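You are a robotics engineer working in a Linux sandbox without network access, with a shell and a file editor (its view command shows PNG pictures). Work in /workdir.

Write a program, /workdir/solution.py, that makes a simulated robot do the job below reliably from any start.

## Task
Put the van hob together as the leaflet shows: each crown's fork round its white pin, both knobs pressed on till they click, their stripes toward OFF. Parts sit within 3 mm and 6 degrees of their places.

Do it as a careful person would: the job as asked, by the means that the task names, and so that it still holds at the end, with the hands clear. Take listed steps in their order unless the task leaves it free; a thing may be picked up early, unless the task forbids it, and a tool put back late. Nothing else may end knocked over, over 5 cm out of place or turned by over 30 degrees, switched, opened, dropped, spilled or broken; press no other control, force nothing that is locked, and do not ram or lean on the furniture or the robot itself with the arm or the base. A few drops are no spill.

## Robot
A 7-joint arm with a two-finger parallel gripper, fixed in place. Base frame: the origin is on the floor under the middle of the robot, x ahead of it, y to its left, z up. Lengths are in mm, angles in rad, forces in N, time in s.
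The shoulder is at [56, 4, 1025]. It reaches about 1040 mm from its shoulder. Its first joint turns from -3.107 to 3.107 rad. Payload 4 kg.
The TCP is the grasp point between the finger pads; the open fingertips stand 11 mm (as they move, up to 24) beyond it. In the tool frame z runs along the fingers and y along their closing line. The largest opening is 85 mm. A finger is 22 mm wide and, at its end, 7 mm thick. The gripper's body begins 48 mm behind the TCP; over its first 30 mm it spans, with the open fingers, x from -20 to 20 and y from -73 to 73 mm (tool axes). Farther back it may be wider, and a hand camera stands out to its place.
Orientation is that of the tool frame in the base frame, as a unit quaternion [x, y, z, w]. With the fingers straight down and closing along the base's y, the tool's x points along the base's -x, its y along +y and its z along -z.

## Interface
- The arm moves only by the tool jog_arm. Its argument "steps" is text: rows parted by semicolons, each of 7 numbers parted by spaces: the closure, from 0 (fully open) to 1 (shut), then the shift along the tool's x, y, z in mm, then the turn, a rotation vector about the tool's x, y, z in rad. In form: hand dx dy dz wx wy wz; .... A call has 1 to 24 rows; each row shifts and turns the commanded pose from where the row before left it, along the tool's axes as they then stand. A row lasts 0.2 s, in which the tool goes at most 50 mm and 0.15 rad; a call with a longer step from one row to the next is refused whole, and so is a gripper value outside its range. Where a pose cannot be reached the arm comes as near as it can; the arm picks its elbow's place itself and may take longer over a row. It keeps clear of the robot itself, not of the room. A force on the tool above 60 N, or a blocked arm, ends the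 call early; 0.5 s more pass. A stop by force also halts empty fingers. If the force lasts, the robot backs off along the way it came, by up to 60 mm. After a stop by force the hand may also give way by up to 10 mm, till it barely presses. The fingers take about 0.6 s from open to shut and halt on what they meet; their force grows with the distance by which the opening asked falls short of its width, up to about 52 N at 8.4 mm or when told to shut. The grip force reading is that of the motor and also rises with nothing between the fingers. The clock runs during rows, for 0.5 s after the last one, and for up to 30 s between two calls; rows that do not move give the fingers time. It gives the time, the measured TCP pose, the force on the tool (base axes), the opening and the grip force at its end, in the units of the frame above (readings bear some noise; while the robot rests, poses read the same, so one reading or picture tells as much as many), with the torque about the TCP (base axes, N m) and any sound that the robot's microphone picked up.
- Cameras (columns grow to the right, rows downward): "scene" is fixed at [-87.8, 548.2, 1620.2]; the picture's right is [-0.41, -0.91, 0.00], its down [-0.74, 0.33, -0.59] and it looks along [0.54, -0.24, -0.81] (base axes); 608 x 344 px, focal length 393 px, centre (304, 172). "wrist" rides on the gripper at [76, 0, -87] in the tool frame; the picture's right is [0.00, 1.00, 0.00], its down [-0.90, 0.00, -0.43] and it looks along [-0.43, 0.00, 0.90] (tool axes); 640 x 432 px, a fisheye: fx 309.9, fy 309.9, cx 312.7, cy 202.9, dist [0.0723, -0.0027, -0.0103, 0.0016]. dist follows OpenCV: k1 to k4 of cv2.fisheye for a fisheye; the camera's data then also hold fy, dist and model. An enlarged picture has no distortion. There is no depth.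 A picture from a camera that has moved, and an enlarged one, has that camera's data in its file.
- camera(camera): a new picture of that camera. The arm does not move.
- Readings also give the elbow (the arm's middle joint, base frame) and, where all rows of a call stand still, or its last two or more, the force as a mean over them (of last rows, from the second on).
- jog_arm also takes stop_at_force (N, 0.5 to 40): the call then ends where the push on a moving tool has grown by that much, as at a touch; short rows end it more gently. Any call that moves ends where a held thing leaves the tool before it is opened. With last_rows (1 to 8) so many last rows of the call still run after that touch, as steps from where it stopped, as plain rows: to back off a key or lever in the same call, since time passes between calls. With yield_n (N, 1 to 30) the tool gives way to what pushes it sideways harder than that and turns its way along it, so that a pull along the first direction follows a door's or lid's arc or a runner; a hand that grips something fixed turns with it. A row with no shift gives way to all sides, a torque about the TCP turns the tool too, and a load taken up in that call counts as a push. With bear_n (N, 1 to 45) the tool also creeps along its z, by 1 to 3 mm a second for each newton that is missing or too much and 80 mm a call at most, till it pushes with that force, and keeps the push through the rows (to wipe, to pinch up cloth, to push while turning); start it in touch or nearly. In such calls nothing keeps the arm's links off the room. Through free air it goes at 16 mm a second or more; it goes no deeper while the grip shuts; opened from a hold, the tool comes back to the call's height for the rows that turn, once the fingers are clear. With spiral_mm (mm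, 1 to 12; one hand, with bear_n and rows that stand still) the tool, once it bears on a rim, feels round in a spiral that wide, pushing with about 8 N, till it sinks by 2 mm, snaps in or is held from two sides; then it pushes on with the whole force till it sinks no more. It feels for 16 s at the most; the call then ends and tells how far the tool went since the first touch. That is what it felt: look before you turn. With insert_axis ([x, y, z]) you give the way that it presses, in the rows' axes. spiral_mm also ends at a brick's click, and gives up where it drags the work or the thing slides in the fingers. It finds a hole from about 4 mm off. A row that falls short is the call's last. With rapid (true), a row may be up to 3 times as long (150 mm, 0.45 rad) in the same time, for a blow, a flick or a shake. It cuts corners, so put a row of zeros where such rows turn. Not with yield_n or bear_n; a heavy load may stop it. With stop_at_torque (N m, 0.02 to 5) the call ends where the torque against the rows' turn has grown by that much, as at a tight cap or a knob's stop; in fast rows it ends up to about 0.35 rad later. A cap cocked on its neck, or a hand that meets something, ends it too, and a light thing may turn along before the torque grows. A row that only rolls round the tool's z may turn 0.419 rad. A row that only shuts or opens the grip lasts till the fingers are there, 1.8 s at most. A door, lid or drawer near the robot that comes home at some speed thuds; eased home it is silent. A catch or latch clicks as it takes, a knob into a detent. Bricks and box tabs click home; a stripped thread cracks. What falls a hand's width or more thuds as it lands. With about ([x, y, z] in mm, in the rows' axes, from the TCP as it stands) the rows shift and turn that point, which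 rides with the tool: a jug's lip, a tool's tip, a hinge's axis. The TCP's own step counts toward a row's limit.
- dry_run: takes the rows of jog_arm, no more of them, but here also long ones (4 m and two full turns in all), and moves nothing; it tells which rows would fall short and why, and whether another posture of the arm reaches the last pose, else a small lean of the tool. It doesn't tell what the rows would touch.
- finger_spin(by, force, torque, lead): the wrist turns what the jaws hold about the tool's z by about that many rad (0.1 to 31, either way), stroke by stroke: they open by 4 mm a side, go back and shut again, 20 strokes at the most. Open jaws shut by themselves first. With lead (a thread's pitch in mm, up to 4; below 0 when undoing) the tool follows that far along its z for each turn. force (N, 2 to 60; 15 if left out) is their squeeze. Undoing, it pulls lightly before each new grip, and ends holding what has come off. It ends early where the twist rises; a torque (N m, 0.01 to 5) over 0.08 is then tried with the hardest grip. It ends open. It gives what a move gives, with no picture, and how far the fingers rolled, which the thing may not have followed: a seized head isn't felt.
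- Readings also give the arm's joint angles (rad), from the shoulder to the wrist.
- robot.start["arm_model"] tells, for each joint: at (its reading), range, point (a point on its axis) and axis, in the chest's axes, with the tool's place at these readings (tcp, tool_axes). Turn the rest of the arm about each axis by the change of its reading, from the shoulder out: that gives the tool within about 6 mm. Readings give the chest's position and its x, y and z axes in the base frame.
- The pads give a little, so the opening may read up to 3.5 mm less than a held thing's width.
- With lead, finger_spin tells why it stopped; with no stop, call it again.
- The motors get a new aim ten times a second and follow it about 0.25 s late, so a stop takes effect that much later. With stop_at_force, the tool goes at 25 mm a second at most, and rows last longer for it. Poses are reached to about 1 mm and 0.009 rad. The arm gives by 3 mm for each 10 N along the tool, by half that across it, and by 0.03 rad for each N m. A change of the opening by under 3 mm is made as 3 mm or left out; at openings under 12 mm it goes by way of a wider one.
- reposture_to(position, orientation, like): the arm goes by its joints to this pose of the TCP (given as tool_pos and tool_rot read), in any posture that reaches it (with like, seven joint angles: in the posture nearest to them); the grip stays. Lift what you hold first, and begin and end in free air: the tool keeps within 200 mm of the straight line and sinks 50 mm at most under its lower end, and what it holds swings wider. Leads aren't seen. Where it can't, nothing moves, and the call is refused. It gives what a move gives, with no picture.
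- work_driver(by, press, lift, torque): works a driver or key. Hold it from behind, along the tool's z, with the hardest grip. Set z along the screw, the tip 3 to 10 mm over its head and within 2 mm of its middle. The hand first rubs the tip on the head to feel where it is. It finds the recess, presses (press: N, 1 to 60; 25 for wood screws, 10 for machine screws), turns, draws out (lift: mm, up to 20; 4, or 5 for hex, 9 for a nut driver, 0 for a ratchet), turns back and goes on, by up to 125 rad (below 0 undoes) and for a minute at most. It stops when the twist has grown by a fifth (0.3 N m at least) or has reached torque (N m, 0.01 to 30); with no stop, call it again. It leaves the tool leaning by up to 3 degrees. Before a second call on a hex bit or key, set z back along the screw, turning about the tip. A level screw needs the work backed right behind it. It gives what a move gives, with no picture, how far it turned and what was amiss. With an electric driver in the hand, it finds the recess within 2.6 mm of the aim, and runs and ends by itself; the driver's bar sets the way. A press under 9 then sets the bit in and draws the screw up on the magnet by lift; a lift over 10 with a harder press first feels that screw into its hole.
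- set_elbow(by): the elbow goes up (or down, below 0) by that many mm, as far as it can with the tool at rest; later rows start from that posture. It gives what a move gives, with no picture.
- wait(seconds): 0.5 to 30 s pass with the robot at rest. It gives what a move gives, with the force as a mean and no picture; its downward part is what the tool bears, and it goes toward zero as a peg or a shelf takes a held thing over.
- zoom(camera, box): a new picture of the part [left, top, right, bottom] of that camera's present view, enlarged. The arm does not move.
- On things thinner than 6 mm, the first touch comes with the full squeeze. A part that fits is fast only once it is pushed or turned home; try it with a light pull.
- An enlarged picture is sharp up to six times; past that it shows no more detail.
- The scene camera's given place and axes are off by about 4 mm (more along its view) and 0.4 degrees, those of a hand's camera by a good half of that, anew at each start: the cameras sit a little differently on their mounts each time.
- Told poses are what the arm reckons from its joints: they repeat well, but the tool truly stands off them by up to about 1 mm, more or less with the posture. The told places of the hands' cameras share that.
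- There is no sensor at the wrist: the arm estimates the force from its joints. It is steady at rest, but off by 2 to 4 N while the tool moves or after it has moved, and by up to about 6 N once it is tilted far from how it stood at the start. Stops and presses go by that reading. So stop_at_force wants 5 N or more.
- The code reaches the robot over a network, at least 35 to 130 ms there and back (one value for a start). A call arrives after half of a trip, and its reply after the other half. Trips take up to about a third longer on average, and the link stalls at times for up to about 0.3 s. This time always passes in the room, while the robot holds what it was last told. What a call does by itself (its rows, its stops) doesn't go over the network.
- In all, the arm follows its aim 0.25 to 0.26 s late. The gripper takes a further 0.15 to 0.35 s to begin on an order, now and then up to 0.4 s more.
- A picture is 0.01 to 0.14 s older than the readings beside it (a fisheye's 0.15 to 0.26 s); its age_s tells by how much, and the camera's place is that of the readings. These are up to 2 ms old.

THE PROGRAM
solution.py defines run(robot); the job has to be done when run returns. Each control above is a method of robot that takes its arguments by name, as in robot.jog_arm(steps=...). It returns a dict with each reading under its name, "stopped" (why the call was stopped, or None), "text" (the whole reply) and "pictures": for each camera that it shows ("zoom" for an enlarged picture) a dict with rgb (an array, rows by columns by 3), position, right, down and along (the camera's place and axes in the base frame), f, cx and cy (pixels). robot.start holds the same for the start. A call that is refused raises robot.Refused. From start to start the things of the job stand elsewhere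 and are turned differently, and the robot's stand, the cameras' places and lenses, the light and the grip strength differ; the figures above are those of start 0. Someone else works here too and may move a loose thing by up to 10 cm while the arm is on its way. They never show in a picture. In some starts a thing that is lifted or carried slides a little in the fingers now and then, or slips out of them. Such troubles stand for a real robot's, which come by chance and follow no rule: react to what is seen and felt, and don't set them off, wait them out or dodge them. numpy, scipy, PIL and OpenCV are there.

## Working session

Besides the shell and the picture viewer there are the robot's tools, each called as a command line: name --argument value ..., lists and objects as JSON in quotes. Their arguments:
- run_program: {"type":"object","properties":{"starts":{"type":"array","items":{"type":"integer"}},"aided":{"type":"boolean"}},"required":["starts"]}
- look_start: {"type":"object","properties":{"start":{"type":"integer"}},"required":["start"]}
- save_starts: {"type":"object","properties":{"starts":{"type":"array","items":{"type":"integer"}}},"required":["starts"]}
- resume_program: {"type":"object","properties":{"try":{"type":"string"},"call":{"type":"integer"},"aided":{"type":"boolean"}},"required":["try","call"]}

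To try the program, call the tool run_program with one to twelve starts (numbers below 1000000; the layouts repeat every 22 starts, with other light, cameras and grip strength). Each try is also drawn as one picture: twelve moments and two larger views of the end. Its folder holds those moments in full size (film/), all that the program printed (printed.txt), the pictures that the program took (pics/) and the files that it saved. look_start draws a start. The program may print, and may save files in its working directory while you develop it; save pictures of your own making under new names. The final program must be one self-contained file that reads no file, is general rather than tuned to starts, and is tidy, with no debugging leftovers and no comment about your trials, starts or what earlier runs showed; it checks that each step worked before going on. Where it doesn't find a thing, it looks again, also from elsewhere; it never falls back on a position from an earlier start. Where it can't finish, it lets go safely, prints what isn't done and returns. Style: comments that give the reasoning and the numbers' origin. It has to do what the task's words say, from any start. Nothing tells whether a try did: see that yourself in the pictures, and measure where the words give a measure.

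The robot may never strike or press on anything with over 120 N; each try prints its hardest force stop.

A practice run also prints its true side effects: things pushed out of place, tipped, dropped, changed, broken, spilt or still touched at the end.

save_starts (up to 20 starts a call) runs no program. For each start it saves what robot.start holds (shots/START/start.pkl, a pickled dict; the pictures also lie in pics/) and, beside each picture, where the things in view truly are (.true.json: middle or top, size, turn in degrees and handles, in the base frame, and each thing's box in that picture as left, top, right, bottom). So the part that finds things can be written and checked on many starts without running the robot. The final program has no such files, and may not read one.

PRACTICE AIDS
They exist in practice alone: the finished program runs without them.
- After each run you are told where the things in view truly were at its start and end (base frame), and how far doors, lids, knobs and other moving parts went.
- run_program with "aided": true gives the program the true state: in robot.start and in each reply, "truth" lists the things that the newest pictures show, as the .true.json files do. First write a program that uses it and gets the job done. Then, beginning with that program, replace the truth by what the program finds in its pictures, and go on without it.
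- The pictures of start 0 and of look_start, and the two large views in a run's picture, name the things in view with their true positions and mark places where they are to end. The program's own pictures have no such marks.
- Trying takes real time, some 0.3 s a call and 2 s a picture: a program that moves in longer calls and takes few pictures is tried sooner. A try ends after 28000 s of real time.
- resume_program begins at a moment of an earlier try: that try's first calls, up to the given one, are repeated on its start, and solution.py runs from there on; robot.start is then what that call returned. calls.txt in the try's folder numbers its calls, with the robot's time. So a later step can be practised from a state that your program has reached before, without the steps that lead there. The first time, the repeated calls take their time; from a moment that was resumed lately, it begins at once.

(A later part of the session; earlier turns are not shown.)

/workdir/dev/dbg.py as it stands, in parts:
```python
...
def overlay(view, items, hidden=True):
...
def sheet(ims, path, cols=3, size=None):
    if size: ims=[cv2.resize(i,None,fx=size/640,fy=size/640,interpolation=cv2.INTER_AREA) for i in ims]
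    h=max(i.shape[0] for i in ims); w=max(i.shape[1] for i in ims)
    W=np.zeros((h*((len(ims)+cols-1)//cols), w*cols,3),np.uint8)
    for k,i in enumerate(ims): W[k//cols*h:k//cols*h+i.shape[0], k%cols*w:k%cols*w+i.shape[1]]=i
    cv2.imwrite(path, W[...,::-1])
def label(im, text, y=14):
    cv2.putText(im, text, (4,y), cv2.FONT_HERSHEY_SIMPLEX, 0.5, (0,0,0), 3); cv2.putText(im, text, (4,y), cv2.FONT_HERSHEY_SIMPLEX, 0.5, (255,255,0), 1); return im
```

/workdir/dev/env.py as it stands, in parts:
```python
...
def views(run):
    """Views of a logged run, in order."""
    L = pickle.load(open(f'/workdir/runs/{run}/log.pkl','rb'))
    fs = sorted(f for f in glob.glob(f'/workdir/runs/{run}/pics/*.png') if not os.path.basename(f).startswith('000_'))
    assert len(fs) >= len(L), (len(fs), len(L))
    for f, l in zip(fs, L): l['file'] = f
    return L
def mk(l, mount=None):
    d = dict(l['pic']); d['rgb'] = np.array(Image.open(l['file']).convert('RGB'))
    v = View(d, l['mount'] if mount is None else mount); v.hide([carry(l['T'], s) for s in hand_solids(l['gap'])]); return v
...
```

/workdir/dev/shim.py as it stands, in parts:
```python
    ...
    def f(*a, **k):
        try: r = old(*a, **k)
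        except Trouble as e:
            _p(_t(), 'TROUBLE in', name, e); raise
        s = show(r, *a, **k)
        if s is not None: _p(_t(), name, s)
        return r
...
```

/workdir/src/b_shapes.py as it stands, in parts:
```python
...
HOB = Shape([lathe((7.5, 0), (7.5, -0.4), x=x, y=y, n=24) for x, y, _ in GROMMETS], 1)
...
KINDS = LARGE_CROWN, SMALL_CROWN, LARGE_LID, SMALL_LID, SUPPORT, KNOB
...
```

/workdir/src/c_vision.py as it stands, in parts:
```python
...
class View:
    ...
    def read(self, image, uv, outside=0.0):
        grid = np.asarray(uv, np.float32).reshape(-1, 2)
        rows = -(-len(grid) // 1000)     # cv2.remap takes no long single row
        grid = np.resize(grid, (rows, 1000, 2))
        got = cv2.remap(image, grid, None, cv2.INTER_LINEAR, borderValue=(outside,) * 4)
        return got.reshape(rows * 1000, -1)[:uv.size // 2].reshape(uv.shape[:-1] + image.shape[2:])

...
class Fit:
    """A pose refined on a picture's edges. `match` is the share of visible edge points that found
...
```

View /workdir/runs/007_start1/film.png

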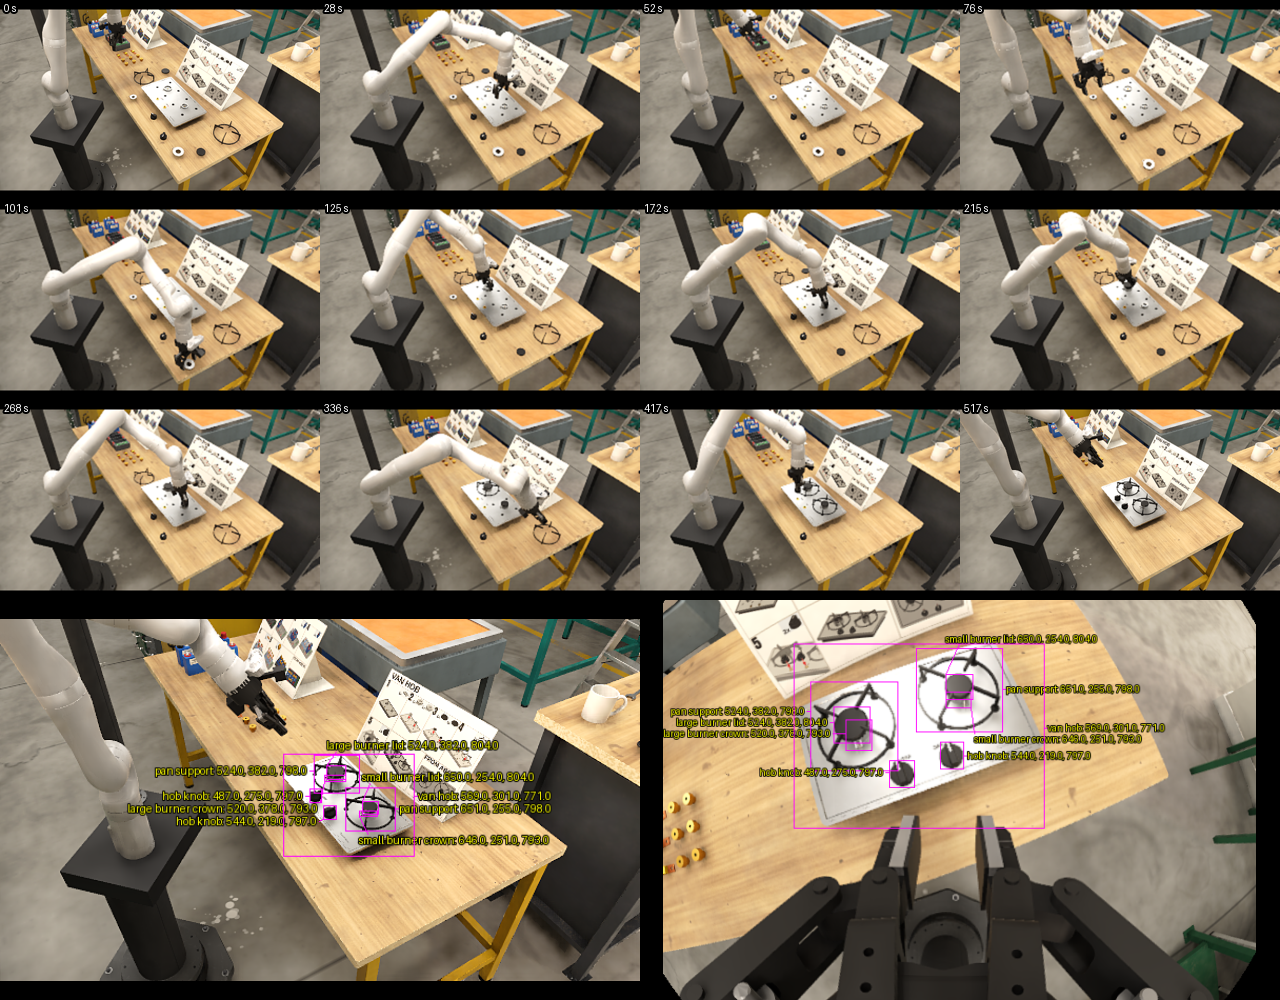

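run_program --starts '[2,3,4,5,6,7,8,9,10,11]'

```text
start 2: the program ran to its end; ended at 522 s after 366 calls; force stops 0; side effects: none; picture: runs/008_start2/film.png
truly, at the start (base frame, mm): large burner crown middle [743.0, -29.0, 750.0], turned 134.0 degrees; large burner lid middle [478.0, 159.0, 747.0], turned -13.0 degrees; small burner crown middle [236.0, 366.0, 750.0], turned 173.0 degrees; small burner lid middle [791.0, -125.0, 747.0], turned -14.0 degrees; pan support middle [501.0, 558.0, 764.0], turned -56.0 degrees; pan support middle [869.0, 54.0, 764.0], turned 54.0 degrees; hob knob middle [411.0, 393.0, 753.0], turned 68.0 degrees; hob knob middle [579.0, 36.0, 753.0], turned 96.0 degrees; van hob middle [640.0, 230.0, 771.0], turned -45.0 degrees
truly, at the end (base frame, mm): large burner crown middle [590.0, 307.0, 793.0], turned -45.0 degrees; large burner lid middle [595.0, 311.0, 804.0], turned -73.0 degrees; small burner crown middle [718.0, 181.0, 793.0], turned -45.0 degrees; small burner lid middle [721.0, 185.0, 804.0], turned 16.0 degrees; pan support middle [722.0, 184.0, 798.0], turned -135.0 degrees; pan support middle [594.0, 312.0, 798.0], turned 45.0 degrees; hob knob middle [558.0, 204.0, 797.0], turned -45.0 degrees; hob knob middle [614.0, 148.0, 797.0], turned -45.0 degrees; van hob middle [640.0, 230.0, 771.0], turned -45.0 degrees
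Trying again: the small crown is not where it was.
The hob is together.

start 3: the program ran to its end; ended at 466 s after 349 calls; force stops 0; side effects: none; picture: runs/008_start3/film.png
truly, at the start (base frame, mm): large burner crown middle [401.0, 206.0, 750.0], turned -58.0 degrees; large burner lid middle [322.0, 475.0, 747.0], turned 122.0 degrees; small burner crown middle [283.0, 329.0, 750.0], turned 9.0 degrees; small burner lid middle [727.0, -55.0, 747.0], turned -126.0 degrees; pan support middle [412.0, 594.0, 764.0], turned 72.0 degrees; pan support middle [832.0, 134.0, 764.0], turned -13.0 degrees; hob knob middle [347.0, 269.0, 753.0], turned -35.0 degrees; hob knob middle [593.0, 63.0, 753.0], turned -37.0 degrees; terminal thumb nut middle [168.0, 610.0, 751.0], turned -45.0 degrees; terminal thumb nut middle [129.0, 649.0, 751.0], turned -45.0 degrees; terminal thumb nut middle [211.0, 652.0, 751.0], turned -45.0 degrees; terminal thumb nut middle [171.0, 692.0, 751.0], turned -45.0 degrees; copper cell link middle [71.0, 707.0, 746.0], turned -49.0 degrees; terminal thumb nut middle [253.0, 694.0, 751.0], turned -45.0 degrees; terminal thumb nut middle [213.0, 734.0, 751.0], turned -45.0 degrees; copper cell link middle [113.0, 750.0, 746.0], turned -44.0 degrees
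truly, at the end (base frame, mm): large burner crown middle [520.0, 378.0, 793.0], turned -46.0 degrees; large burner lid middle [523.0, 382.0, 804.0], turned 47.0 degrees; small burner crown middle [647.0, 252.0, 793.0], turned -45.0 degrees; small burner lid middle [651.0, 255.0, 804.0], turned -96.0 degrees; pan support middle [651.0, 256.0, 798.0], turned 45.0 degrees; pan support middle [524.0, 382.0, 798.0], turned -45.0 degrees; hob knob middle [544.0, 219.0, 797.0], turned -45.0 degrees; hob knob middle [487.0, 275.0, 797.0], turned -45.0 degrees; van hob middle [569.0, 301.0, 771.0], turned -45.0 degrees
The hob is together.

start 4: the program ran to its end; ended at 471 s after 342 calls; force stops 0; side effects: none; picture: runs/008_start4/film.png
truly, at the start (base frame, mm): large burner crown middle [651.0, 23.0, 750.0], turned -1.0 degrees; large burner lid middle [316.0, 243.0, 747.0], turned -87.0 degrees; small burner crown middle [260.0, 330.0, 750.0], turned 50.0 degrees; small burner lid middle [674.0, -98.0, 747.0], turned -44.0 degrees; pan support middle [384.0, 530.0, 764.0], turned 149.0 degrees; pan support middle [805.0, 130.0, 764.0], turned -53.0 degrees; hob knob middle [215.0, 383.0, 753.0], turned 43.0 degrees; hob knob middle [413.0, 126.0, 753.0], turned 51.0 degrees; van hob middle [534.0, 265.0, 771.0], turned -45.0 degrees
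truly, at the end (base frame, mm): large burner crown middle [484.0, 343.0, 793.0], turned -45.0 degrees; large burner lid middle [488.0, 347.0, 804.0], turned -87.0 degrees; small burner crown middle [612.0, 215.0, 793.0], turned -45.0 degrees; small burner lid middle [616.0, 219.0, 804.0], turned -44.0 degrees; pan support middle [616.0, 220.0, 798.0], turned -135.0 degrees; pan support middle [489.0, 347.0, 798.0], turned 45.0 degrees; hob knob middle [452.0, 240.0, 797.0], turned -45.0 degrees; hob knob middle [508.0, 183.0, 797.0], turned -45.0 degrees; van hob middle [534.0, 265.0, 771.0], turned -45.0 degrees
The hob is together.

start 5: the program ran to its end; ended at 203 s after 143 calls; force stops 0; side effects: none; picture: runs/008_start5/film.png
truly, at the start (base frame, mm): large burner crown middle [687.0, -84.0, 750.0], turned 172.0 degrees; large burner lid middle [425.0, 125.0, 747.0], turned -118.0 degrees; small burner crown middle [363.0, 417.0, 750.0], turned 132.0 degrees; small burner lid middle [554.0, 12.0, 747.0], turned 131.0 degrees; pan support middle [426.0, 607.0, 764.0], turned -96.0 degrees; pan support middle [804.0, 67.0, 764.0], turned -84.0 degrees; hob knob middle [481.0, 77.0, 753.0], turned -36.0 degrees; hob knob middle [617.0, -29.0, 753.0], turned -26.0 degrees; van hob middle [534.0, 265.0, 771.0], turned -45.0 degrees; hob leaflet middle [808.0, 406.0, 873.0], turned -46.0 degrees
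truly, at the end (base frame, mm): large burner crown middle [484.0, 343.0, 793.0], turned -45.0 degrees; large burner lid middle [425.0, 125.0, 747.0], turned -118.0 degrees; small burner crown middle [409.0, 448.0, 750.0], turned 135.0 degrees; small burner lid middle [554.0, 12.0, 747.0], turned 131.0 degrees; pan support middle [426.0, 607.0, 764.0], turned -96.0 degrees; pan support middle [804.0, 67.0, 764.0], turned -84.0 degrees; hob knob middle [481.0, 77.0, 753.0], turned -36.0 degrees; hob knob middle [617.0, -29.0, 753.0], turned -26.0 degrees; van hob middle [534.0, 265.0, 771.0], turned -45.0 degrees
Trying again: the small crown is not where it was.
Trying again: no grip reaches both the small crown and its seat.
Trying again: no grip reaches both the small crown and its seat.
Trying again: no grip reaches both the small crown and its seat.
Trying again: no grip reaches both the small crown and its seat.
Trying again: no grip reaches both the small crown and its seat.
Stopped: the small crown could not be fitted.
Not done: small crown, large lid, small lid, left pan support, right pan support, left knob, right knob.

start 6: the program ran to its end; ended at 535 s after 380 calls; force stops 0; side effects: none; picture: runs/008_start6/film.png
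truly, at the start (base frame, mm): large burner crown middle [675.0, -47.0, 750.0], turned -56.0 degrees; large burner lid middle [349.0, 403.0, 747.0], turned -133.0 degrees; small burner crown middle [285.0, 356.0, 750.0], turned 120.0 degrees; small burner lid middle [541.0, 36.0, 747.0], turned -91.0 degrees; pan support middle [462.0, 591.0, 764.0], turned 92.0 degrees; pan support middle [872.0, 35.0, 764.0], turned 138.0 degrees; hob knob middle [227.0, 393.0, 753.0], turned -94.0 degrees; hob knob middle [794.0, -84.0, 753.0], turned 95.0 degrees; terminal thumb nut middle [168.0, 539.0, 751.0], turned -45.0 degrees; terminal thumb nut middle [211.0, 581.0, 751.0], turned -45.0 degrees; terminal thumb nut middle [129.0, 578.0, 751.0], turned -45.0 degrees; terminal thumb nut middle [171.0, 621.0, 751.0], turned -45.0 degrees; terminal thumb nut middle [253.0, 624.0, 751.0], turned -45.0 degrees; terminal thumb nut middle [214.0, 663.0, 751.0], turned -45.0 degrees; copper cell link middle [71.0, 636.0, 746.0], turned -49.0 degrees; copper cell link middle [113.0, 679.0, 746.0], turned -44.0 degrees
truly, at the end (base frame, mm): large burner crown middle [520.0, 307.0, 793.0], turned -45.0 degrees; large burner lid middle [523.0, 312.0, 804.0], turned 107.0 degrees; small burner crown middle [646.0, 180.0, 793.0], turned -45.0 degrees; small burner lid middle [650.0, 184.0, 804.0], turned -152.0 degrees; pan support middle [652.0, 184.0, 798.0], turned 45.0 degrees; pan support middle [524.0, 311.0, 798.0], turned -135.0 degrees; hob knob middle [544.0, 148.0, 797.0], turned -45.0 degrees; hob knob middle [487.0, 204.0, 797.0], turned -45.0 degrees; van hob middle [569.0, 230.0, 771.0], turned -45.0 degrees
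Trying again: the hob is not where it was.
The hob is together.

start 7: the program ran to its end; ended at 478 s after 343 calls; force stops 0; side effects: none; picture: runs/008_start7/film.png
truly, at the start (base frame, mm): large burner crown middle [639.0, 18.0, 750.0], turned 33.0 degrees; large burner lid middle [464.0, 214.0, 747.0], turned -135.0 degrees; small burner crown middle [580.0, 100.0, 750.0], turned -58.0 degrees; small burner lid middle [752.0, -21.0, 747.0], turned -77.0 degrees; pan support middle [434.0, 585.0, 764.0], turned -125.0 degrees; pan support middle [978.0, 194.0, 764.0], turned -109.0 degrees; hob knob middle [376.0, 368.0, 753.0], turned -31.0 degrees; hob knob middle [770.0, 99.0, 753.0], turned 7.0 degrees; van hob middle [640.0, 301.0, 771.0], turned -45.0 degrees
truly, at the end (base frame, mm): large burner crown middle [590.0, 378.0, 793.0], turned -44.0 degrees; large burner lid middle [594.0, 383.0, 804.0], turned 150.0 degrees; small burner crown middle [717.0, 251.0, 793.0], turned -45.0 degrees; small burner lid middle [721.0, 255.0, 804.0], turned -63.0 degrees; pan support middle [594.0, 383.0, 798.0], turned 135.0 degrees; pan support middle [722.0, 255.0, 798.0], turned -45.0 degrees; hob knob middle [558.0, 275.0, 797.0], turned -45.0 degrees; hob knob middle [614.0, 219.0, 797.0], turned -45.0 degrees; van hob middle [640.0, 301.0, 771.0], turned -45.0 degrees
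The hob is together.

start 8: the program ran to its end; ended at 741 s after 498 calls; force stops 0; side effects: none; picture: runs/008_start8/film.png
truly, at the start (base frame, mm): large burner crown middle [668.0, -60.0, 750.0], turned 35.0 degrees; large burner lid middle [308.0, 343.0, 747.0], turned -31.0 degrees; small burner crown middle [199.0, 415.0, 750.0], turned -105.0 degrees; small burner lid middle [781.0, -109.0, 747.0], turned -31.0 degrees; pan support middle [380.0, 541.0, 764.0], turned 161.0 degrees; pan support middle [874.0, 93.0, 764.0], turned 76.0 degrees; hob knob middle [754.0, 26.0, 753.0], turned 45.0 degrees; hob knob middle [516.0, 107.0, 753.0], turned 167.0 degrees; van hob middle [605.0, 265.0, 771.0], turned -45.0 degrees
truly, at the end (base frame, mm): large burner crown middle [555.0, 343.0, 793.0], turned -43.0 degrees; large burner lid middle [559.0, 347.0, 804.0], turned 29.0 degrees; small burner crown middle [682.0, 215.0, 793.0], turned -45.0 degrees; small burner lid middle [686.0, 220.0, 804.0], turned -1.0 degrees; pan support middle [686.0, 220.0, 798.0], turned 135.0 degrees; pan support middle [559.0, 347.0, 798.0], turned 45.0 degrees; hob knob middle [579.0, 183.0, 797.0], turned -45.0 degrees; hob knob middle [522.0, 239.0, 797.0], turned -45.0 degrees; van hob middle [604.0, 265.0, 771.0], turned -45.0 degrees
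Trying again: the large crown does not go into its seat.
Trying again: the large crown is not where it was.
Trying again: the large crown is not where it was.
Trying again: the arm stopped: stopped in row 3: the held thing left the tool; the commanded pose is now the measured one.
The hob is together.

start 9: the program ran to its end; ended at 490 s after 361 calls; force stops 0; side effects: none; picture: runs/008_start9/film.png
truly, at the start (base frame, mm): large burner crown middle [670.0, -32.0, 750.0], turned 146.0 degrees; large burner lid middle [221.0, 441.0, 747.0], turned 170.0 degrees; small burner crown middle [456.0, 189.0, 750.0], turned -47.0 degrees; small burner lid middle [768.0, -126.0, 747.0], turned 40.0 degrees; pan support middle [390.0, 588.0, 764.0], turned -103.0 degrees; pan support middle [840.0, 18.0, 764.0], turned -140.0 degrees; hob knob middle [302.0, 351.0, 753.0], turned 53.0 degrees; hob knob middle [588.0, 63.0, 753.0], turned 42.0 degrees
truly, at the end (base frame, mm): large burner crown middle [554.0, 343.0, 793.0], turned -45.0 degrees; large burner lid middle [558.0, 347.0, 804.0], turned -160.0 degrees; small burner crown middle [682.0, 215.0, 793.0], turned -46.0 degrees; small burner lid middle [686.0, 219.0, 804.0], turned 70.0 degrees; pan support middle [560.0, 347.0, 798.0], turned -135.0 degrees; pan support middle [687.0, 219.0, 798.0], turned -135.0 degrees; hob knob middle [523.0, 240.0, 797.0], turned -45.0 degrees; hob knob middle [579.0, 183.0, 797.0], turned -45.0 degrees; van hob middle [605.0, 265.0, 771.0], turned -45.0 degrees
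Trying again: the small crown is not where it was.
The hob is together.

start 10: the program ran to its end; ended at 695 s after 477 calls; force stops 0; side effects: none; picture: runs/008_start10/film.png
truly, at the start (base frame, mm): large burner crown middle [718.0, -52.0, 750.0], turned -22.0 degrees; large burner lid middle [278.0, 329.0, 747.0], turned 111.0 degrees; small burner crown middle [512.0, 129.0, 750.0], turned 71.0 degrees; small burner lid middle [825.0, -141.0, 747.0], turned -110.0 degrees; pan support middle [466.0, 498.0, 764.0], turned 173.0 degrees; pan support middle [863.0, 19.0, 764.0], turned 166.0 degrees; hob knob middle [435.0, 178.0, 753.0], turned 126.0 degrees; hob knob middle [614.0, 35.0, 753.0], turned -19.0 degrees
truly, at the end (base frame, mm): large burner crown middle [590.0, 308.0, 793.0], turned -45.0 degrees; large burner lid middle [594.0, 312.0, 804.0], turned -9.0 degrees; small burner crown middle [718.0, 181.0, 793.0], turned -45.0 degrees; small burner lid middle [722.0, 184.0, 804.0], turned -83.0 degrees; pan support middle [722.0, 184.0, 798.0], turned 135.0 degrees; pan support middle [594.0, 311.0, 798.0], turned 135.0 degrees; hob knob middle [558.0, 204.0, 797.0], turned -45.0 degrees; hob knob middle [615.0, 148.0, 797.0], turned -45.0 degrees; van hob middle [640.0, 230.0, 771.0], turned -45.0 degrees
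Trying again: the large crown does not go into its seat.
Trying again: the large crown is no longer in the fingers.
Trying again: the large crown is not where it was.
The hob is together.

start 11: the program ran to its end; ended at 478 s after 345 calls; force stops 0; side effects: none; picture: runs/008_start11/film.png
truly, at the start (base frame, mm): large burner crown middle [676.0, -33.0, 750.0], turned -62.0 degrees; large burner lid middle [402.0, 241.0, 747.0], turned 125.0 degrees; small burner crown middle [336.0, 476.0, 750.0], turned -86.0 degrees; small burner lid middle [886.0, 17.0, 747.0], turned 60.0 degrees; pan support middle [449.0, 609.0, 764.0], turned 93.0 degrees; pan support middle [988.0, 136.0, 764.0], turned 179.0 degrees; hob knob middle [485.0, 143.0, 753.0], turned -124.0 degrees; hob knob middle [602.0, 22.0, 753.0], turned -49.0 degrees
truly, at the end (base frame, mm): large burner crown middle [555.0, 343.0, 793.0], turned -45.0 degrees; large burner lid middle [559.0, 347.0, 804.0], turned 125.0 degrees; small burner crown middle [683.0, 216.0, 793.0], turned -45.0 degrees; small burner lid middle [687.0, 220.0, 804.0], turned 45.0 degrees; pan support middle [559.0, 347.0, 798.0], turned 45.0 degrees; pan support middle [686.0, 220.0, 798.0], turned -135.0 degrees; hob knob middle [523.0, 240.0, 797.0], turned -45.0 degrees; hob knob middle [579.0, 183.0, 797.0], turned -45.0 degrees; van hob middle [605.0, 265.0, 771.0], turned -45.0 degrees
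The hob is together.
```

```bash
cd /workdir; for s in 8 10; do echo "#### $s"; grep -v "stand_fit\|choose_grip" runs/008_start$s/dev.txt | sed 's/stopped in row \([0-9]*\): the force on the tool changed.*F \[/stop-force row \1 F [/; s/doubt \[[^]]*\]//; s/joints \[[^]]*\]//' | awk '/done small crown/{exit} {print}' | cut -c1-200; done; echo; grep -n "held thing\|TROUBLE" runs/008_start8/dev.txt | cut -c1-200; echo '#### 6'; grep -B6 -A1 TROUBLE runs/008_start6/dev.txt | cut -c1-200
```

```text
#### 8
  30.7 learn_hob (622.1 282.1 783.8 y-45.2 l0.0) mount [-2.38 -0.91 -0.66  0.19 -0.27  0.01]
  55.6 survey small lid:0.71(780,-109) pan support:0.67(872,92) knob:0.61(516,107) pan support:0.60(380,539) large crown:0.60(664,-55) large lid:0.59(309,341) knob:0.58(755,26) small crown:0.51(204,41
  78.3 take gap 54.0 vs plan [-0.15  0.03 -0.27  0.07 -0.31 -0.02]  F [-0.4, 1.1, 1.1]
  80.6 see_held v12 m0.81 n244 moved [ 0.38  1.01 -0.36  0.28 -0.5  -0.69]  fits 1
  87.3 see_held v13 m0.74 n222 moved [-0.52 -0.5  -0.17 -0.5   0.85  0.01]  fits 4
  88.9 see_seat v14 m1.00 n144 d[ 0.43 -0.61 -0.13 -0.   -0.01 -0.04]
  95.0    call jog_arm stopped: stop-force row 13 F [0.6, 0.1, 1.0] gap 53.7
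 100.4 lower height 4.0 at [-1.65  0.41  4.08 -0.23  0.34  0.37] F [-1.2, 1.4, 10.9]
 106.0 see_held v15 m0.72 n216 moved [ 2.88 -0.26  0.02 -0.51 -9.24 -0.8 ]  fits 4
 107.6 see_seat v16 m1.00 n152 d[ 0.35 -0.79 -0.05  0.02  0.   -0.04]
 113.7    call jog_arm stopped: stop-force row 13 F [0.7, -0.5, 1.9] gap 53.7
 119.1 lower height 3.3 at [-1.53  0.31  3.36  0.19  0.29  0.11] F [-0.8, -1.2, 10.2]
 123.8 see_held v17 m0.78 n235 moved [-0.13 -0.22  0.51 -0.2  -6.7  -1.01]  fits 1
 125.2 see_seat v18 m1.00 n154 d[ 0.22 -0.77 -0.25  0.05 -0.01 -0.01]
 131.6    call jog_arm stopped: stop-force row 14 F [-0.1, 0.5, 1.1] gap 52.4
 137.1 lower height 3.2 at [-1.18 -0.66  3.32  0.35  0.73 -0.  ] F [-1.9, 1.5, 11.4]
 147.1    call jog_arm stopped: stop-force row 11 F [-1.1, -0.2, 1.2] gap 52.4
 150.1 back_off done
 176.6 TROUBLE in take the large crown is not where it was
 180.7 back_off done
 207.8 TROUBLE in take the large crown is not where it was
 211.1 back_off done
 245.3 take gap 54.0 vs plan [ 0.12  0.31 -0.56  0.28 -0.11 -0.23]  F [0.4, -0.5, 0.8]
 247.4 see_held v28 m0.80 n241 moved [ 0.18  0.36 -0.24  0.12 -0.29 -0.57]  fits 1
 254.3 see_held v29 m0.71 n214 moved [-0.56 -0.05  0.01 -0.39 -0.15 -0.11]  fits 4
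 255.8 see_seat v30 m1.00 n226 d[-0.03 -0.03  0.44 -0.11 -0.03 -0.02]
 263.2 lower height 0.0 at [-0.35  0.02  0.03 -0.23 -0.18 -0.14] F [-0.7, 0.3, 5.9]
 267.9 sits True v31 m0.72 n217 d[ 0.26 -0.46  0.44 -0.14 -0.64  0.29]
 267.9 fit_part === done large crown cpu 6
 301.5 take gap 42.1 vs plan [ 0.63  0.59 -0.18 -0.03  0.17  0.23]  F [-0.5, -0.8, 1.3]
 303.7 see_held v35 m0.92 n277 moved [ 0.44 -0.08 -0.07  0.36  0.37  0.26]  fits 1
 311.2 see_held v36 m0.75 n224 moved [ 0.02  0.62  0.22  0.03  0.26 -0.29]  fits 4
 312.7 see_seat v37 m1.00 n146 d[-0.34 -0.16  0.11  0.   -0.03  0.14]
 320.1 lower height -0.1 at [-0.19 -0.18 -0.03 -0.2   0.41 -0.01] F [-1.2, -0.4, 6.6]
 324.8 sits True v38 m0.81 n242 d[ 0.03 -0.41  0.16  0.01  0.28  0.68]
#### 10
   2.8 EXC reposture_to Refused('it found no way there; nothing moved')
  29.8 learn_hob (657.9 248.1 782.9 y-45.1 l0.0) mount [-2.14  0.5  -1.13  0.04  0.04 -0.02]
  54.5 survey small lid:0.69(825,-140) pan support:0.68(863,19) large lid:0.61(276,329) pan support:0.60(466,499) knob:0.59(435,179) large crown:0.54(719,-45) knob:0.54(614,36) small crown:0.53(507,13
  74.9 take gap 53.8 vs plan [ 0.16 -0.41 -0.64 -0.03  0.06  0.11]  F [-0.1, 0.3, 0.4]
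  77.1 see_held v12 m0.79 n238 moved [ 0.35 -0.04 -0.91  0.19 -0.15  0.06]  fits 1
  83.5 see_held v13 m0.74 n223 moved [-0.07 -0.05  0.3  -0.51  0.74 -0.1 ]  fits 4
  85.0 see_seat v14 m1.00 n146 d[ 0.16 -0.07  0.01  0.    0.01 -0.02]
  91.1    call jog_arm stopped: stop-force row 13 F [0.3, -1.6, 1.1] gap 53.4
  96.5 lower height 4.1 at [-2.04  0.6   4.11  0.02  0.37  0.06] F [-1.1, -0.9, 10.3]
 101.2 see_held v15 m0.78 n234 moved [ 2.32  0.    0.18 -0.17 -8.39 -0.79]  fits 1
 102.5 see_seat v16 m1.00 n157 d[ 0.06 -0.2  -0.19 -0.01  0.01 -0.  ]
 108.3    call jog_arm stopped: stop-force row 12 F [1.7, -1.7, 1.5] gap 53.4
 113.7 lower height 4.3 at [-1.59  0.27  4.37 -0.03  0.53  0.11] F [0.2, -1.2, 10.7]
 118.4 see_held v17 m0.76 n229 moved [ 1.74 -0.27  0.24 -0.27 -6.5  -1.16]  fits 1
 119.7 see_seat v18 m1.00 n158 d[-0.01 -0.24 -0.18  0.03  0.02 -0.01]
 125.7    call jog_arm stopped: stop-force row 13 F [-0.7, -2.7, 1.6] gap 53.0
 130.2    call jog_arm stopped: stop-force row 7 F [1.3, -1.1, 1.9] gap 53.0
 131.3 lower height 4.6 at [-0.81 -0.2   4.55  0.27 -0.16  0.06] F [0.9, -1.1, 1.5]
 145.7 back_off done
 177.0 take gap 52.3 vs plan [ 0.2  -0.35  0.01  0.19  0.07  0.  ]  F [1.5, -1.7, 2.1]
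 183.5 back_off done
 208.8 survey small lid:0.68(825,-140) pan support:0.64(863,19) large lid:0.62(276,329) pan support:0.61(466,499) knob:0.58(435,179) small crown:0.56(507,133) knob:0.54(614,36) large crown:0.53(680,-8
 225.4 TROUBLE in take the large crown is not where it was
 228.7 back_off done
 263.9 take gap 52.3 vs plan [-0.41  0.05  0.06 -0.25  0.12 -0.1 ]  F [0.0, 0.7, 0.8]
 266.1 see_held v33 m0.79 n236 moved [-0.68  0.18  0.08 -0.32  0.25 -0.55]  fits 1
 273.0 see_held v34 m0.55 n166 moved [-0.28 -0.2   0.14  0.61  0.28  1.48]  fits 4
 274.5 see_seat v35 m1.00 n191 d[-0.01 -0.07 -0.22 -0.06  0.    0.03]
 282.0 lower height 0.3 at [ 0.02  0.12  0.24 -0.1   0.22 -0.29] F [0.1, 0.3, 5.4]
 286.6 sits True v36 m0.69 n206 d[ 0.13  0.22 -0.1   0.31  0.14 -0.23]
 286.6 fit_part === done large crown cpu 6
 318.6 take gap 40.6 vs plan [-0.39 -0.13 -1.15 -0.04 -0.    0.12]  F [1.1, -1.3, -0.4]
 320.8 see_held v40 m0.91 n274 moved [-0.63  0.03 -1.56  0.21  0.03  0.04]  fits 1
 328.3 see_held v41 m0.80 n240 moved [-0.64 -0.05  0.13 -0.14 -0.12  0.05]  fits 1
 329.7 see_seat v42 m1.00 n193 d[-0.04  0.51  0.01 -0.04  0.02  0.05]
 337.0 lower height -0.3 at [-0.71 -0.44 -0.35 -0.11  0.    0.01] F [0.1, -0.4, 5.1]
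 341.6 sits True v43 m0.71 n214 d[-0.89 -0.61 -0.08 -0.05 -0.06  0.17]

25: 176.6 TROUBLE in take the large crown is not where it was
30: 207.8 TROUBLE in take the large crown is not where it was
88: 511.9    call jog_arm stopped: stopped in row 3: the held thing left the tool; the commanded pose is now the measured one | heard: thud / stopped in row 3: the held thing left the tool; the comman
#### 6
 356.6 stand_fit knob v52 m0.95 (793.8 -85.2 739.5 y-175.3 l0.3) off [-1.29 -0.2  -0.2 ]
 356.6 choose_grip heading 180 tilt 10 twist 0 pick-joints [-0.13  1.16  0.    0.77 -0.05  1.04  0.24]
 363.5 stand_fit knob v53 m0.90 (793.9 -85.4 740.0 y-175.4 l0.2) off [ 0.11 -0.14  0.57]
 370.5 take gap 12.1 vs plan [ 1.    1.05 -0.    0.06  0.01  0.01] joints [0.028, 1.196, 0.522, 0.754, -0.581, 1.126, 0.445] F [-1.0, 1.8, -1.7]
 372.8 see_held v54 m0.89 n268 moved [ 0.92  0.81 -0.07  0.19  0.01 -0.42] doubt [0.07 0.04 0.25 0.2  0.33 0.41] fits 1
 380.6 see_held v55 m0.73 n218 moved [-0.69 -1.38  0.25 -0.   -0.43  0.08] doubt [0.08 0.04 0.3  0.21 0.37 0.44] fits 4
 382.1 TROUBLE in see_seat the hob is not where it was
 395.2 back_off done
```

```bash
cd /workdir; grep "stand_fit large crown\|choose_grip" runs/008_start8/dev.txt | head -12 | cut -c1-150;  grep "stand_fit large crown\|choose_grip" runs/008_start10/dev.txt | head -12 | cut -c1-150; cat > dev/show.py <<'E'
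exec(open('/workdir/dev/env.py').read())
# usage: show.py size cols run:idx,idx run:idx
size=int(sys.argv[1]); cols=int(sys.argv[2]); ims=[]
SH={k.name:k.shape for k in KINDS}; SH['hob']=HOB
for a in sys.argv[3:]:
    run,idx=a.split(':'); L=views(run)
    for i in idx.split(','):
        raw=i.endswith('r'); i=int(i.rstrip('r')); l=L[i]; v=mk(l); items=[]; txt=''
        if l.get('fits') and not raw:
            n,T0,T,m=max(l['fits'][-4:],key=lambda f:f[3]); f=Fit(v,SH[n],T,(.01,)*6,reach=0.1); items=[f]; txt='%s %.2f'%(n,m)
        ims.append(label(overlay(v,items,not raw),'%s v%d %s %s'%(run[4:],i,l['up'],txt)))
sheet(ims,'/workdir/pics/m.png',cols,size)
E
python3 dev/show.py 420 3 008_start8:13,15,17 008_start10:13,15,17
```

```text
  63.4 stand_fit large crown v10 m0.93 (664.5 -55.8 741.8 y-56.0 l0.0) off [ 0.26 -0.42  0.48]
  63.4 choose_grip heading 180 tilt 15 twist 0 pick-joints [-0.19  1.13  0.    0.89 -0.19  1.32  2.42]
  70.8 stand_fit large crown v11 m0.82 (664.6 -55.4 741.5 y-55.2 l0.0) off [ 0.03  0.37 -0.32]
 169.6 stand_fit large crown v20 m0.96 (664.5 -57.3 741.6 y-67.2 l0.0) off [-0.07  0.93  0.22]
 169.6 choose_grip heading 165 tilt 15 twist 0 pick-joints [-0.23  1.05  0.    1.08 -0.27  1.13  2.06]
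 176.6 stand_fit large crown v21 m0.80 (664.7 -57.2 741.4 y-53.5 l0.1) off [ 0.24  0.06 -0.21]
 199.2 stand_fit large crown v23 m0.93 (664.5 -57.3 742.0 y-66.0 l0.0) off [-0.01  0.94  0.65]
 199.2 choose_grip heading 180 tilt 10 twist 0 pick-joints [-0.01  0.93  0.    1.32  0.22  0.82  1.86]
 207.8 stand_fit large crown v24 m0.88 (664.6 -56.9 741.5 y-80.1 l0.2) off [ 0.02  0.36 -0.52]
 229.5 stand_fit large crown v26 m0.95 (664.4 -57.4 741.9 y-65.9 l0.0) off [-0.19  0.85  0.51]
 229.5 choose_grip heading 30 tilt 15 twist 0 pick-joints [-0.01  0.86  0.    1.52  0.28  0.56 -0.84]
 237.7 stand_fit large crown v27 m0.85 (664.0 -57.3 741.5 y-68.6 l0.1) off [-0.36  0.03 -0.39]
  61.5 stand_fit large crown v10 m0.95 (720.2 -46.4 740.8 y-111.5 l0.0) off [-0.25  0.43  0.34]
  61.5 choose_grip heading 180 tilt 15 twist 0 pick-joints [-0.2   1.07  0.    1.03 -0.3   1.02  1.55]
  67.4 stand_fit large crown v11 m0.84 (720.0 -46.4 740.5 y-111.7 l0.1) off [-0.23  0.03 -0.27]
 163.2 stand_fit large crown v20 m0.94 (720.6 -47.1 741.0 y-122.5 l0.0) off [ 0.66 -0.75  0.53]
 163.2 choose_grip heading 165 tilt 15 twist 0 pick-joints [-0.17  0.99  0.    1.21 -0.29  0.8   1.1 ]
 169.0 stand_fit large crown v21 m0.86 (720.4 -47.2 740.9 y-123.9 l0.1) off [-0.25 -0.07 -0.11]
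 216.5 stand_fit large crown v28 m0.89 (679.7 -84.9 741.0 y-24.1 l0.0) off [0.34 0.04 0.59]
 216.5 choose_grip heading 165 tilt 10 twist 0 pick-joints [-0.18  1.15  0.    0.81 -0.09  1.33  2.67]
 225.4 stand_fit large crown v29 m0.85 (679.9 -84.6 740.3 y-41.6 l0.1) off [ 0.13  0.32 -0.74]
 248.6 stand_fit large crown v31 m0.93 (679.9 -85.0 741.2 y-41.2 l0.0) off [ 0.46 -0.05  0.77]
 248.6 choose_grip heading 15 tilt 10 twist 0 pick-joints [-0.1   0.92  0.    1.37  0.09  0.7  -0.42]
 255.9 stand_fit large crown v32 m0.88 (680.0 -84.7 740.7 y-43.4 l0.1) off [ 0.15  0.32 -0.56]
```

View /workdir/pics/m.png

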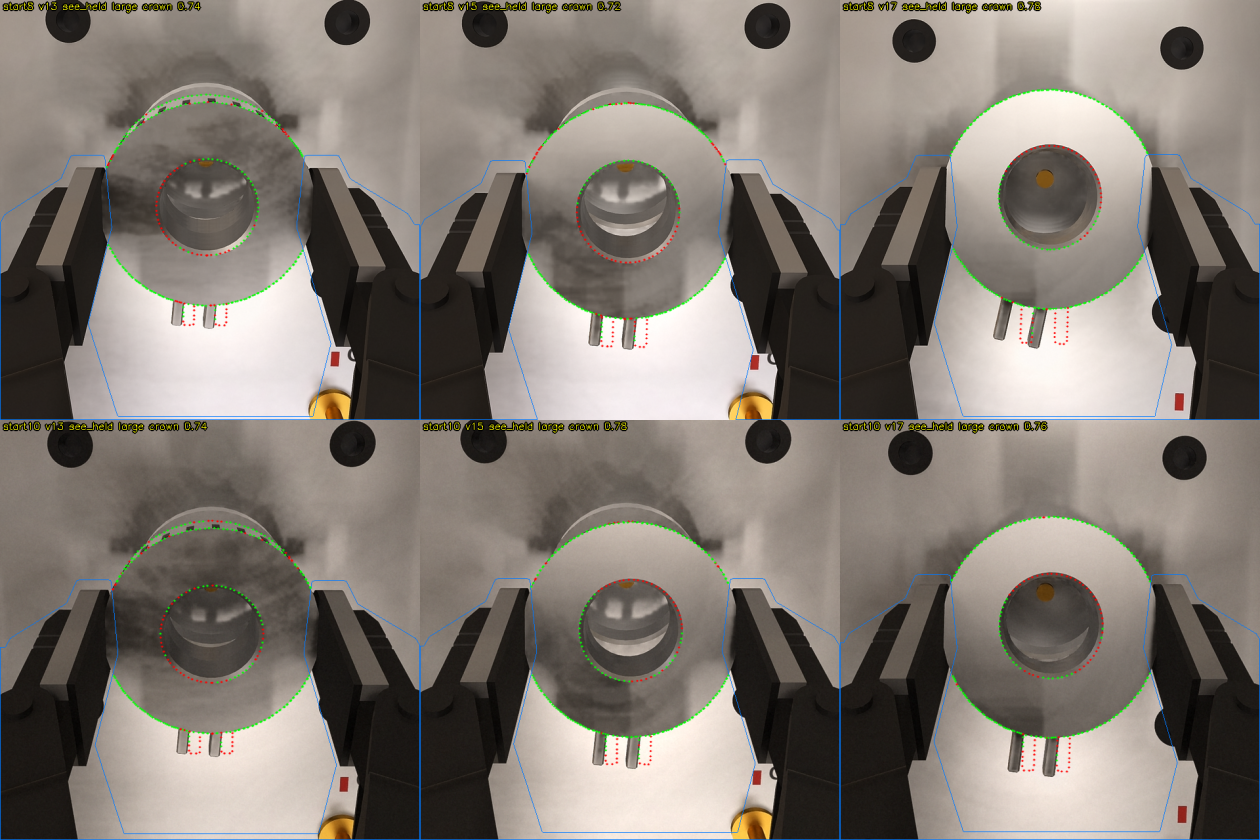

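```bash
cd /workdir; sed -n 84,96p runs/008_start8/dev.txt | cut -c1-330; grep -n "" runs/008_start10/calls.txt | awk '$2>168 && $2<186' | cut -c1-120; for s in 1 2 5 9; do grep -h "stand_fit" runs/00[78]_start$s/dev.txt | head -7 | grep -B1 -A1 "m0.[0-3]" | cut -c1-90; echo; done; python3 dev/show.py 420 3 008_start10:21,22r,27r,34 008_start5:18r 008_start6:56r
```

```text
 492.5 choose_grip heading 0 tilt 20 twist 0 pick-joints [ 0.81  0.87  0.    1.42 -0.47  0.79  1.53]
 500.3 stand_fit pan support v62 m0.96 (380.3 540.1 740.5 y116.0 l0.1) off [-0.15  0.54 -0.12]
 507.9 take gap 4.1 vs plan [ 0.    0.65 -0.15 -0.02 -0.19  0.39] joints [0.403, 1.04, -0.819, 1.391, 0.517, 0.799, 0.824] F [0.4, -0.1, 1.6]
 510.1 see_held v63 m0.96 n288 moved [-0.31 -1.14  0.28  0.   -0.11 -0.17] doubt [0.03 0.03 0.05 0.06 0.05 0.04] fits 1
 511.9    call jog_arm stopped: stopped in row 3: the held thing left the tool; the commanded pose is now the measured one | heard: thud / stopped in row 3: the held thing left the tool; the commanded pose is now the measured one F [-0.2, -0.8, -0.2] gap 0.0
 515.1 back_off done
 541.8 survey pan support:0.60(383,530) knob:0.59(516,107) knob:0.55(753,25) knob:0.31(319,180)
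 547.2 stand_fit pan support v69 m0.91 (383.4 531.8 740.8 y116.2 l0.1) off [ 0.21  0.78 -0.54]
 547.2 choose_grip heading 0 tilt 15 twist 0 pick-joints [ 1.15  0.79  0.    1.56  0.3   0.61 -0.92]
 553.7 stand_fit pan support v70 m0.91 (383.0 531.6 740.7 y116.1 l0.1) off [-0.4  -0.17 -0.15]
 561.2 take gap 4.1 vs plan [ 0.73 -0.27 -0.79  0.14 -0.13  0.03] joints [1.066, 0.799, -0.141, 1.545, 0.457, 0.653, -1.044] F [0.6, -0.6, 0.8]
 563.5 see_held v71 m0.93 n280 moved [ 0.9  -0.47 -0.67  0.03 -0.16 -0.16] doubt [0.03 0.03 0.05 0.06 0.05 0.04] fits 1
 571.9 see_held v72 m0.92 n275 moved [-1.95  0.09 -2.34  0.    2.96 -0.  ] doubt [0.03 0.03 0.06 0.06 0.05 0.04] fits 1
114:114 169.0 s wait
115:115 169.1 s zoom
116:116 170.5 s jog_arm
117:117 172.5 s jog_arm
118:118 173.7 s wait
119:119 175.8 s jog_arm
120:120 177.0 s wait
121:121 178.0 s jog_arm
122:122 179.1 s wait
123:123 179.3 s zoom
124:124 181.3 s jog_arm
125:125 183.5 s jog_arm
126:126 185.2 s jog_arm
  60.8 stand_fit large crown v10 m0.95 (676.1 -39.6 742.0 y145.8 l0.0) off [-0.42  0.71  1
  68.8 stand_fit large crown v11 m0.03 (689.0 -53.4 742.0 y-46.2 l0.0) off [ 12.91 -13.79 
  90.3 stand_fit large crown v14 m0.94 (737.8 -95.8 741.8 y148.7 l0.0) off [ 0.49 -0.25  0

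 119.1 stand_fit small crown v17 m0.94 (236.1 361.4 741.8 y83.4 l0.0) off [ 0.42 -0.14  0.
 125.7 stand_fit small crown v18 m0.05 (223.3 352.9 741.5 y-163.1 l0.0) off [-12.76  -8.44
 144.7 stand_fit small crown v21 m0.94 (220.1 433.3 742.3 y84.3 l0.1) off [ 0.19 -0.28  1.

 110.2 stand_fit small crown v17 m0.93 (359.7 413.8 741.5 y41.4 l0.0) off [ 0.61 -0.8   0.
 116.4 stand_fit small crown v18 m0.06 (372.1 400.9 741.6 y11.6 l0.0) off [ 12.44 -12.87  
 135.6 stand_fit small crown v21 m0.93 (406.2 444.6 741.3 y45.6 l0.0) off [0.48 0.34 0.47]
```

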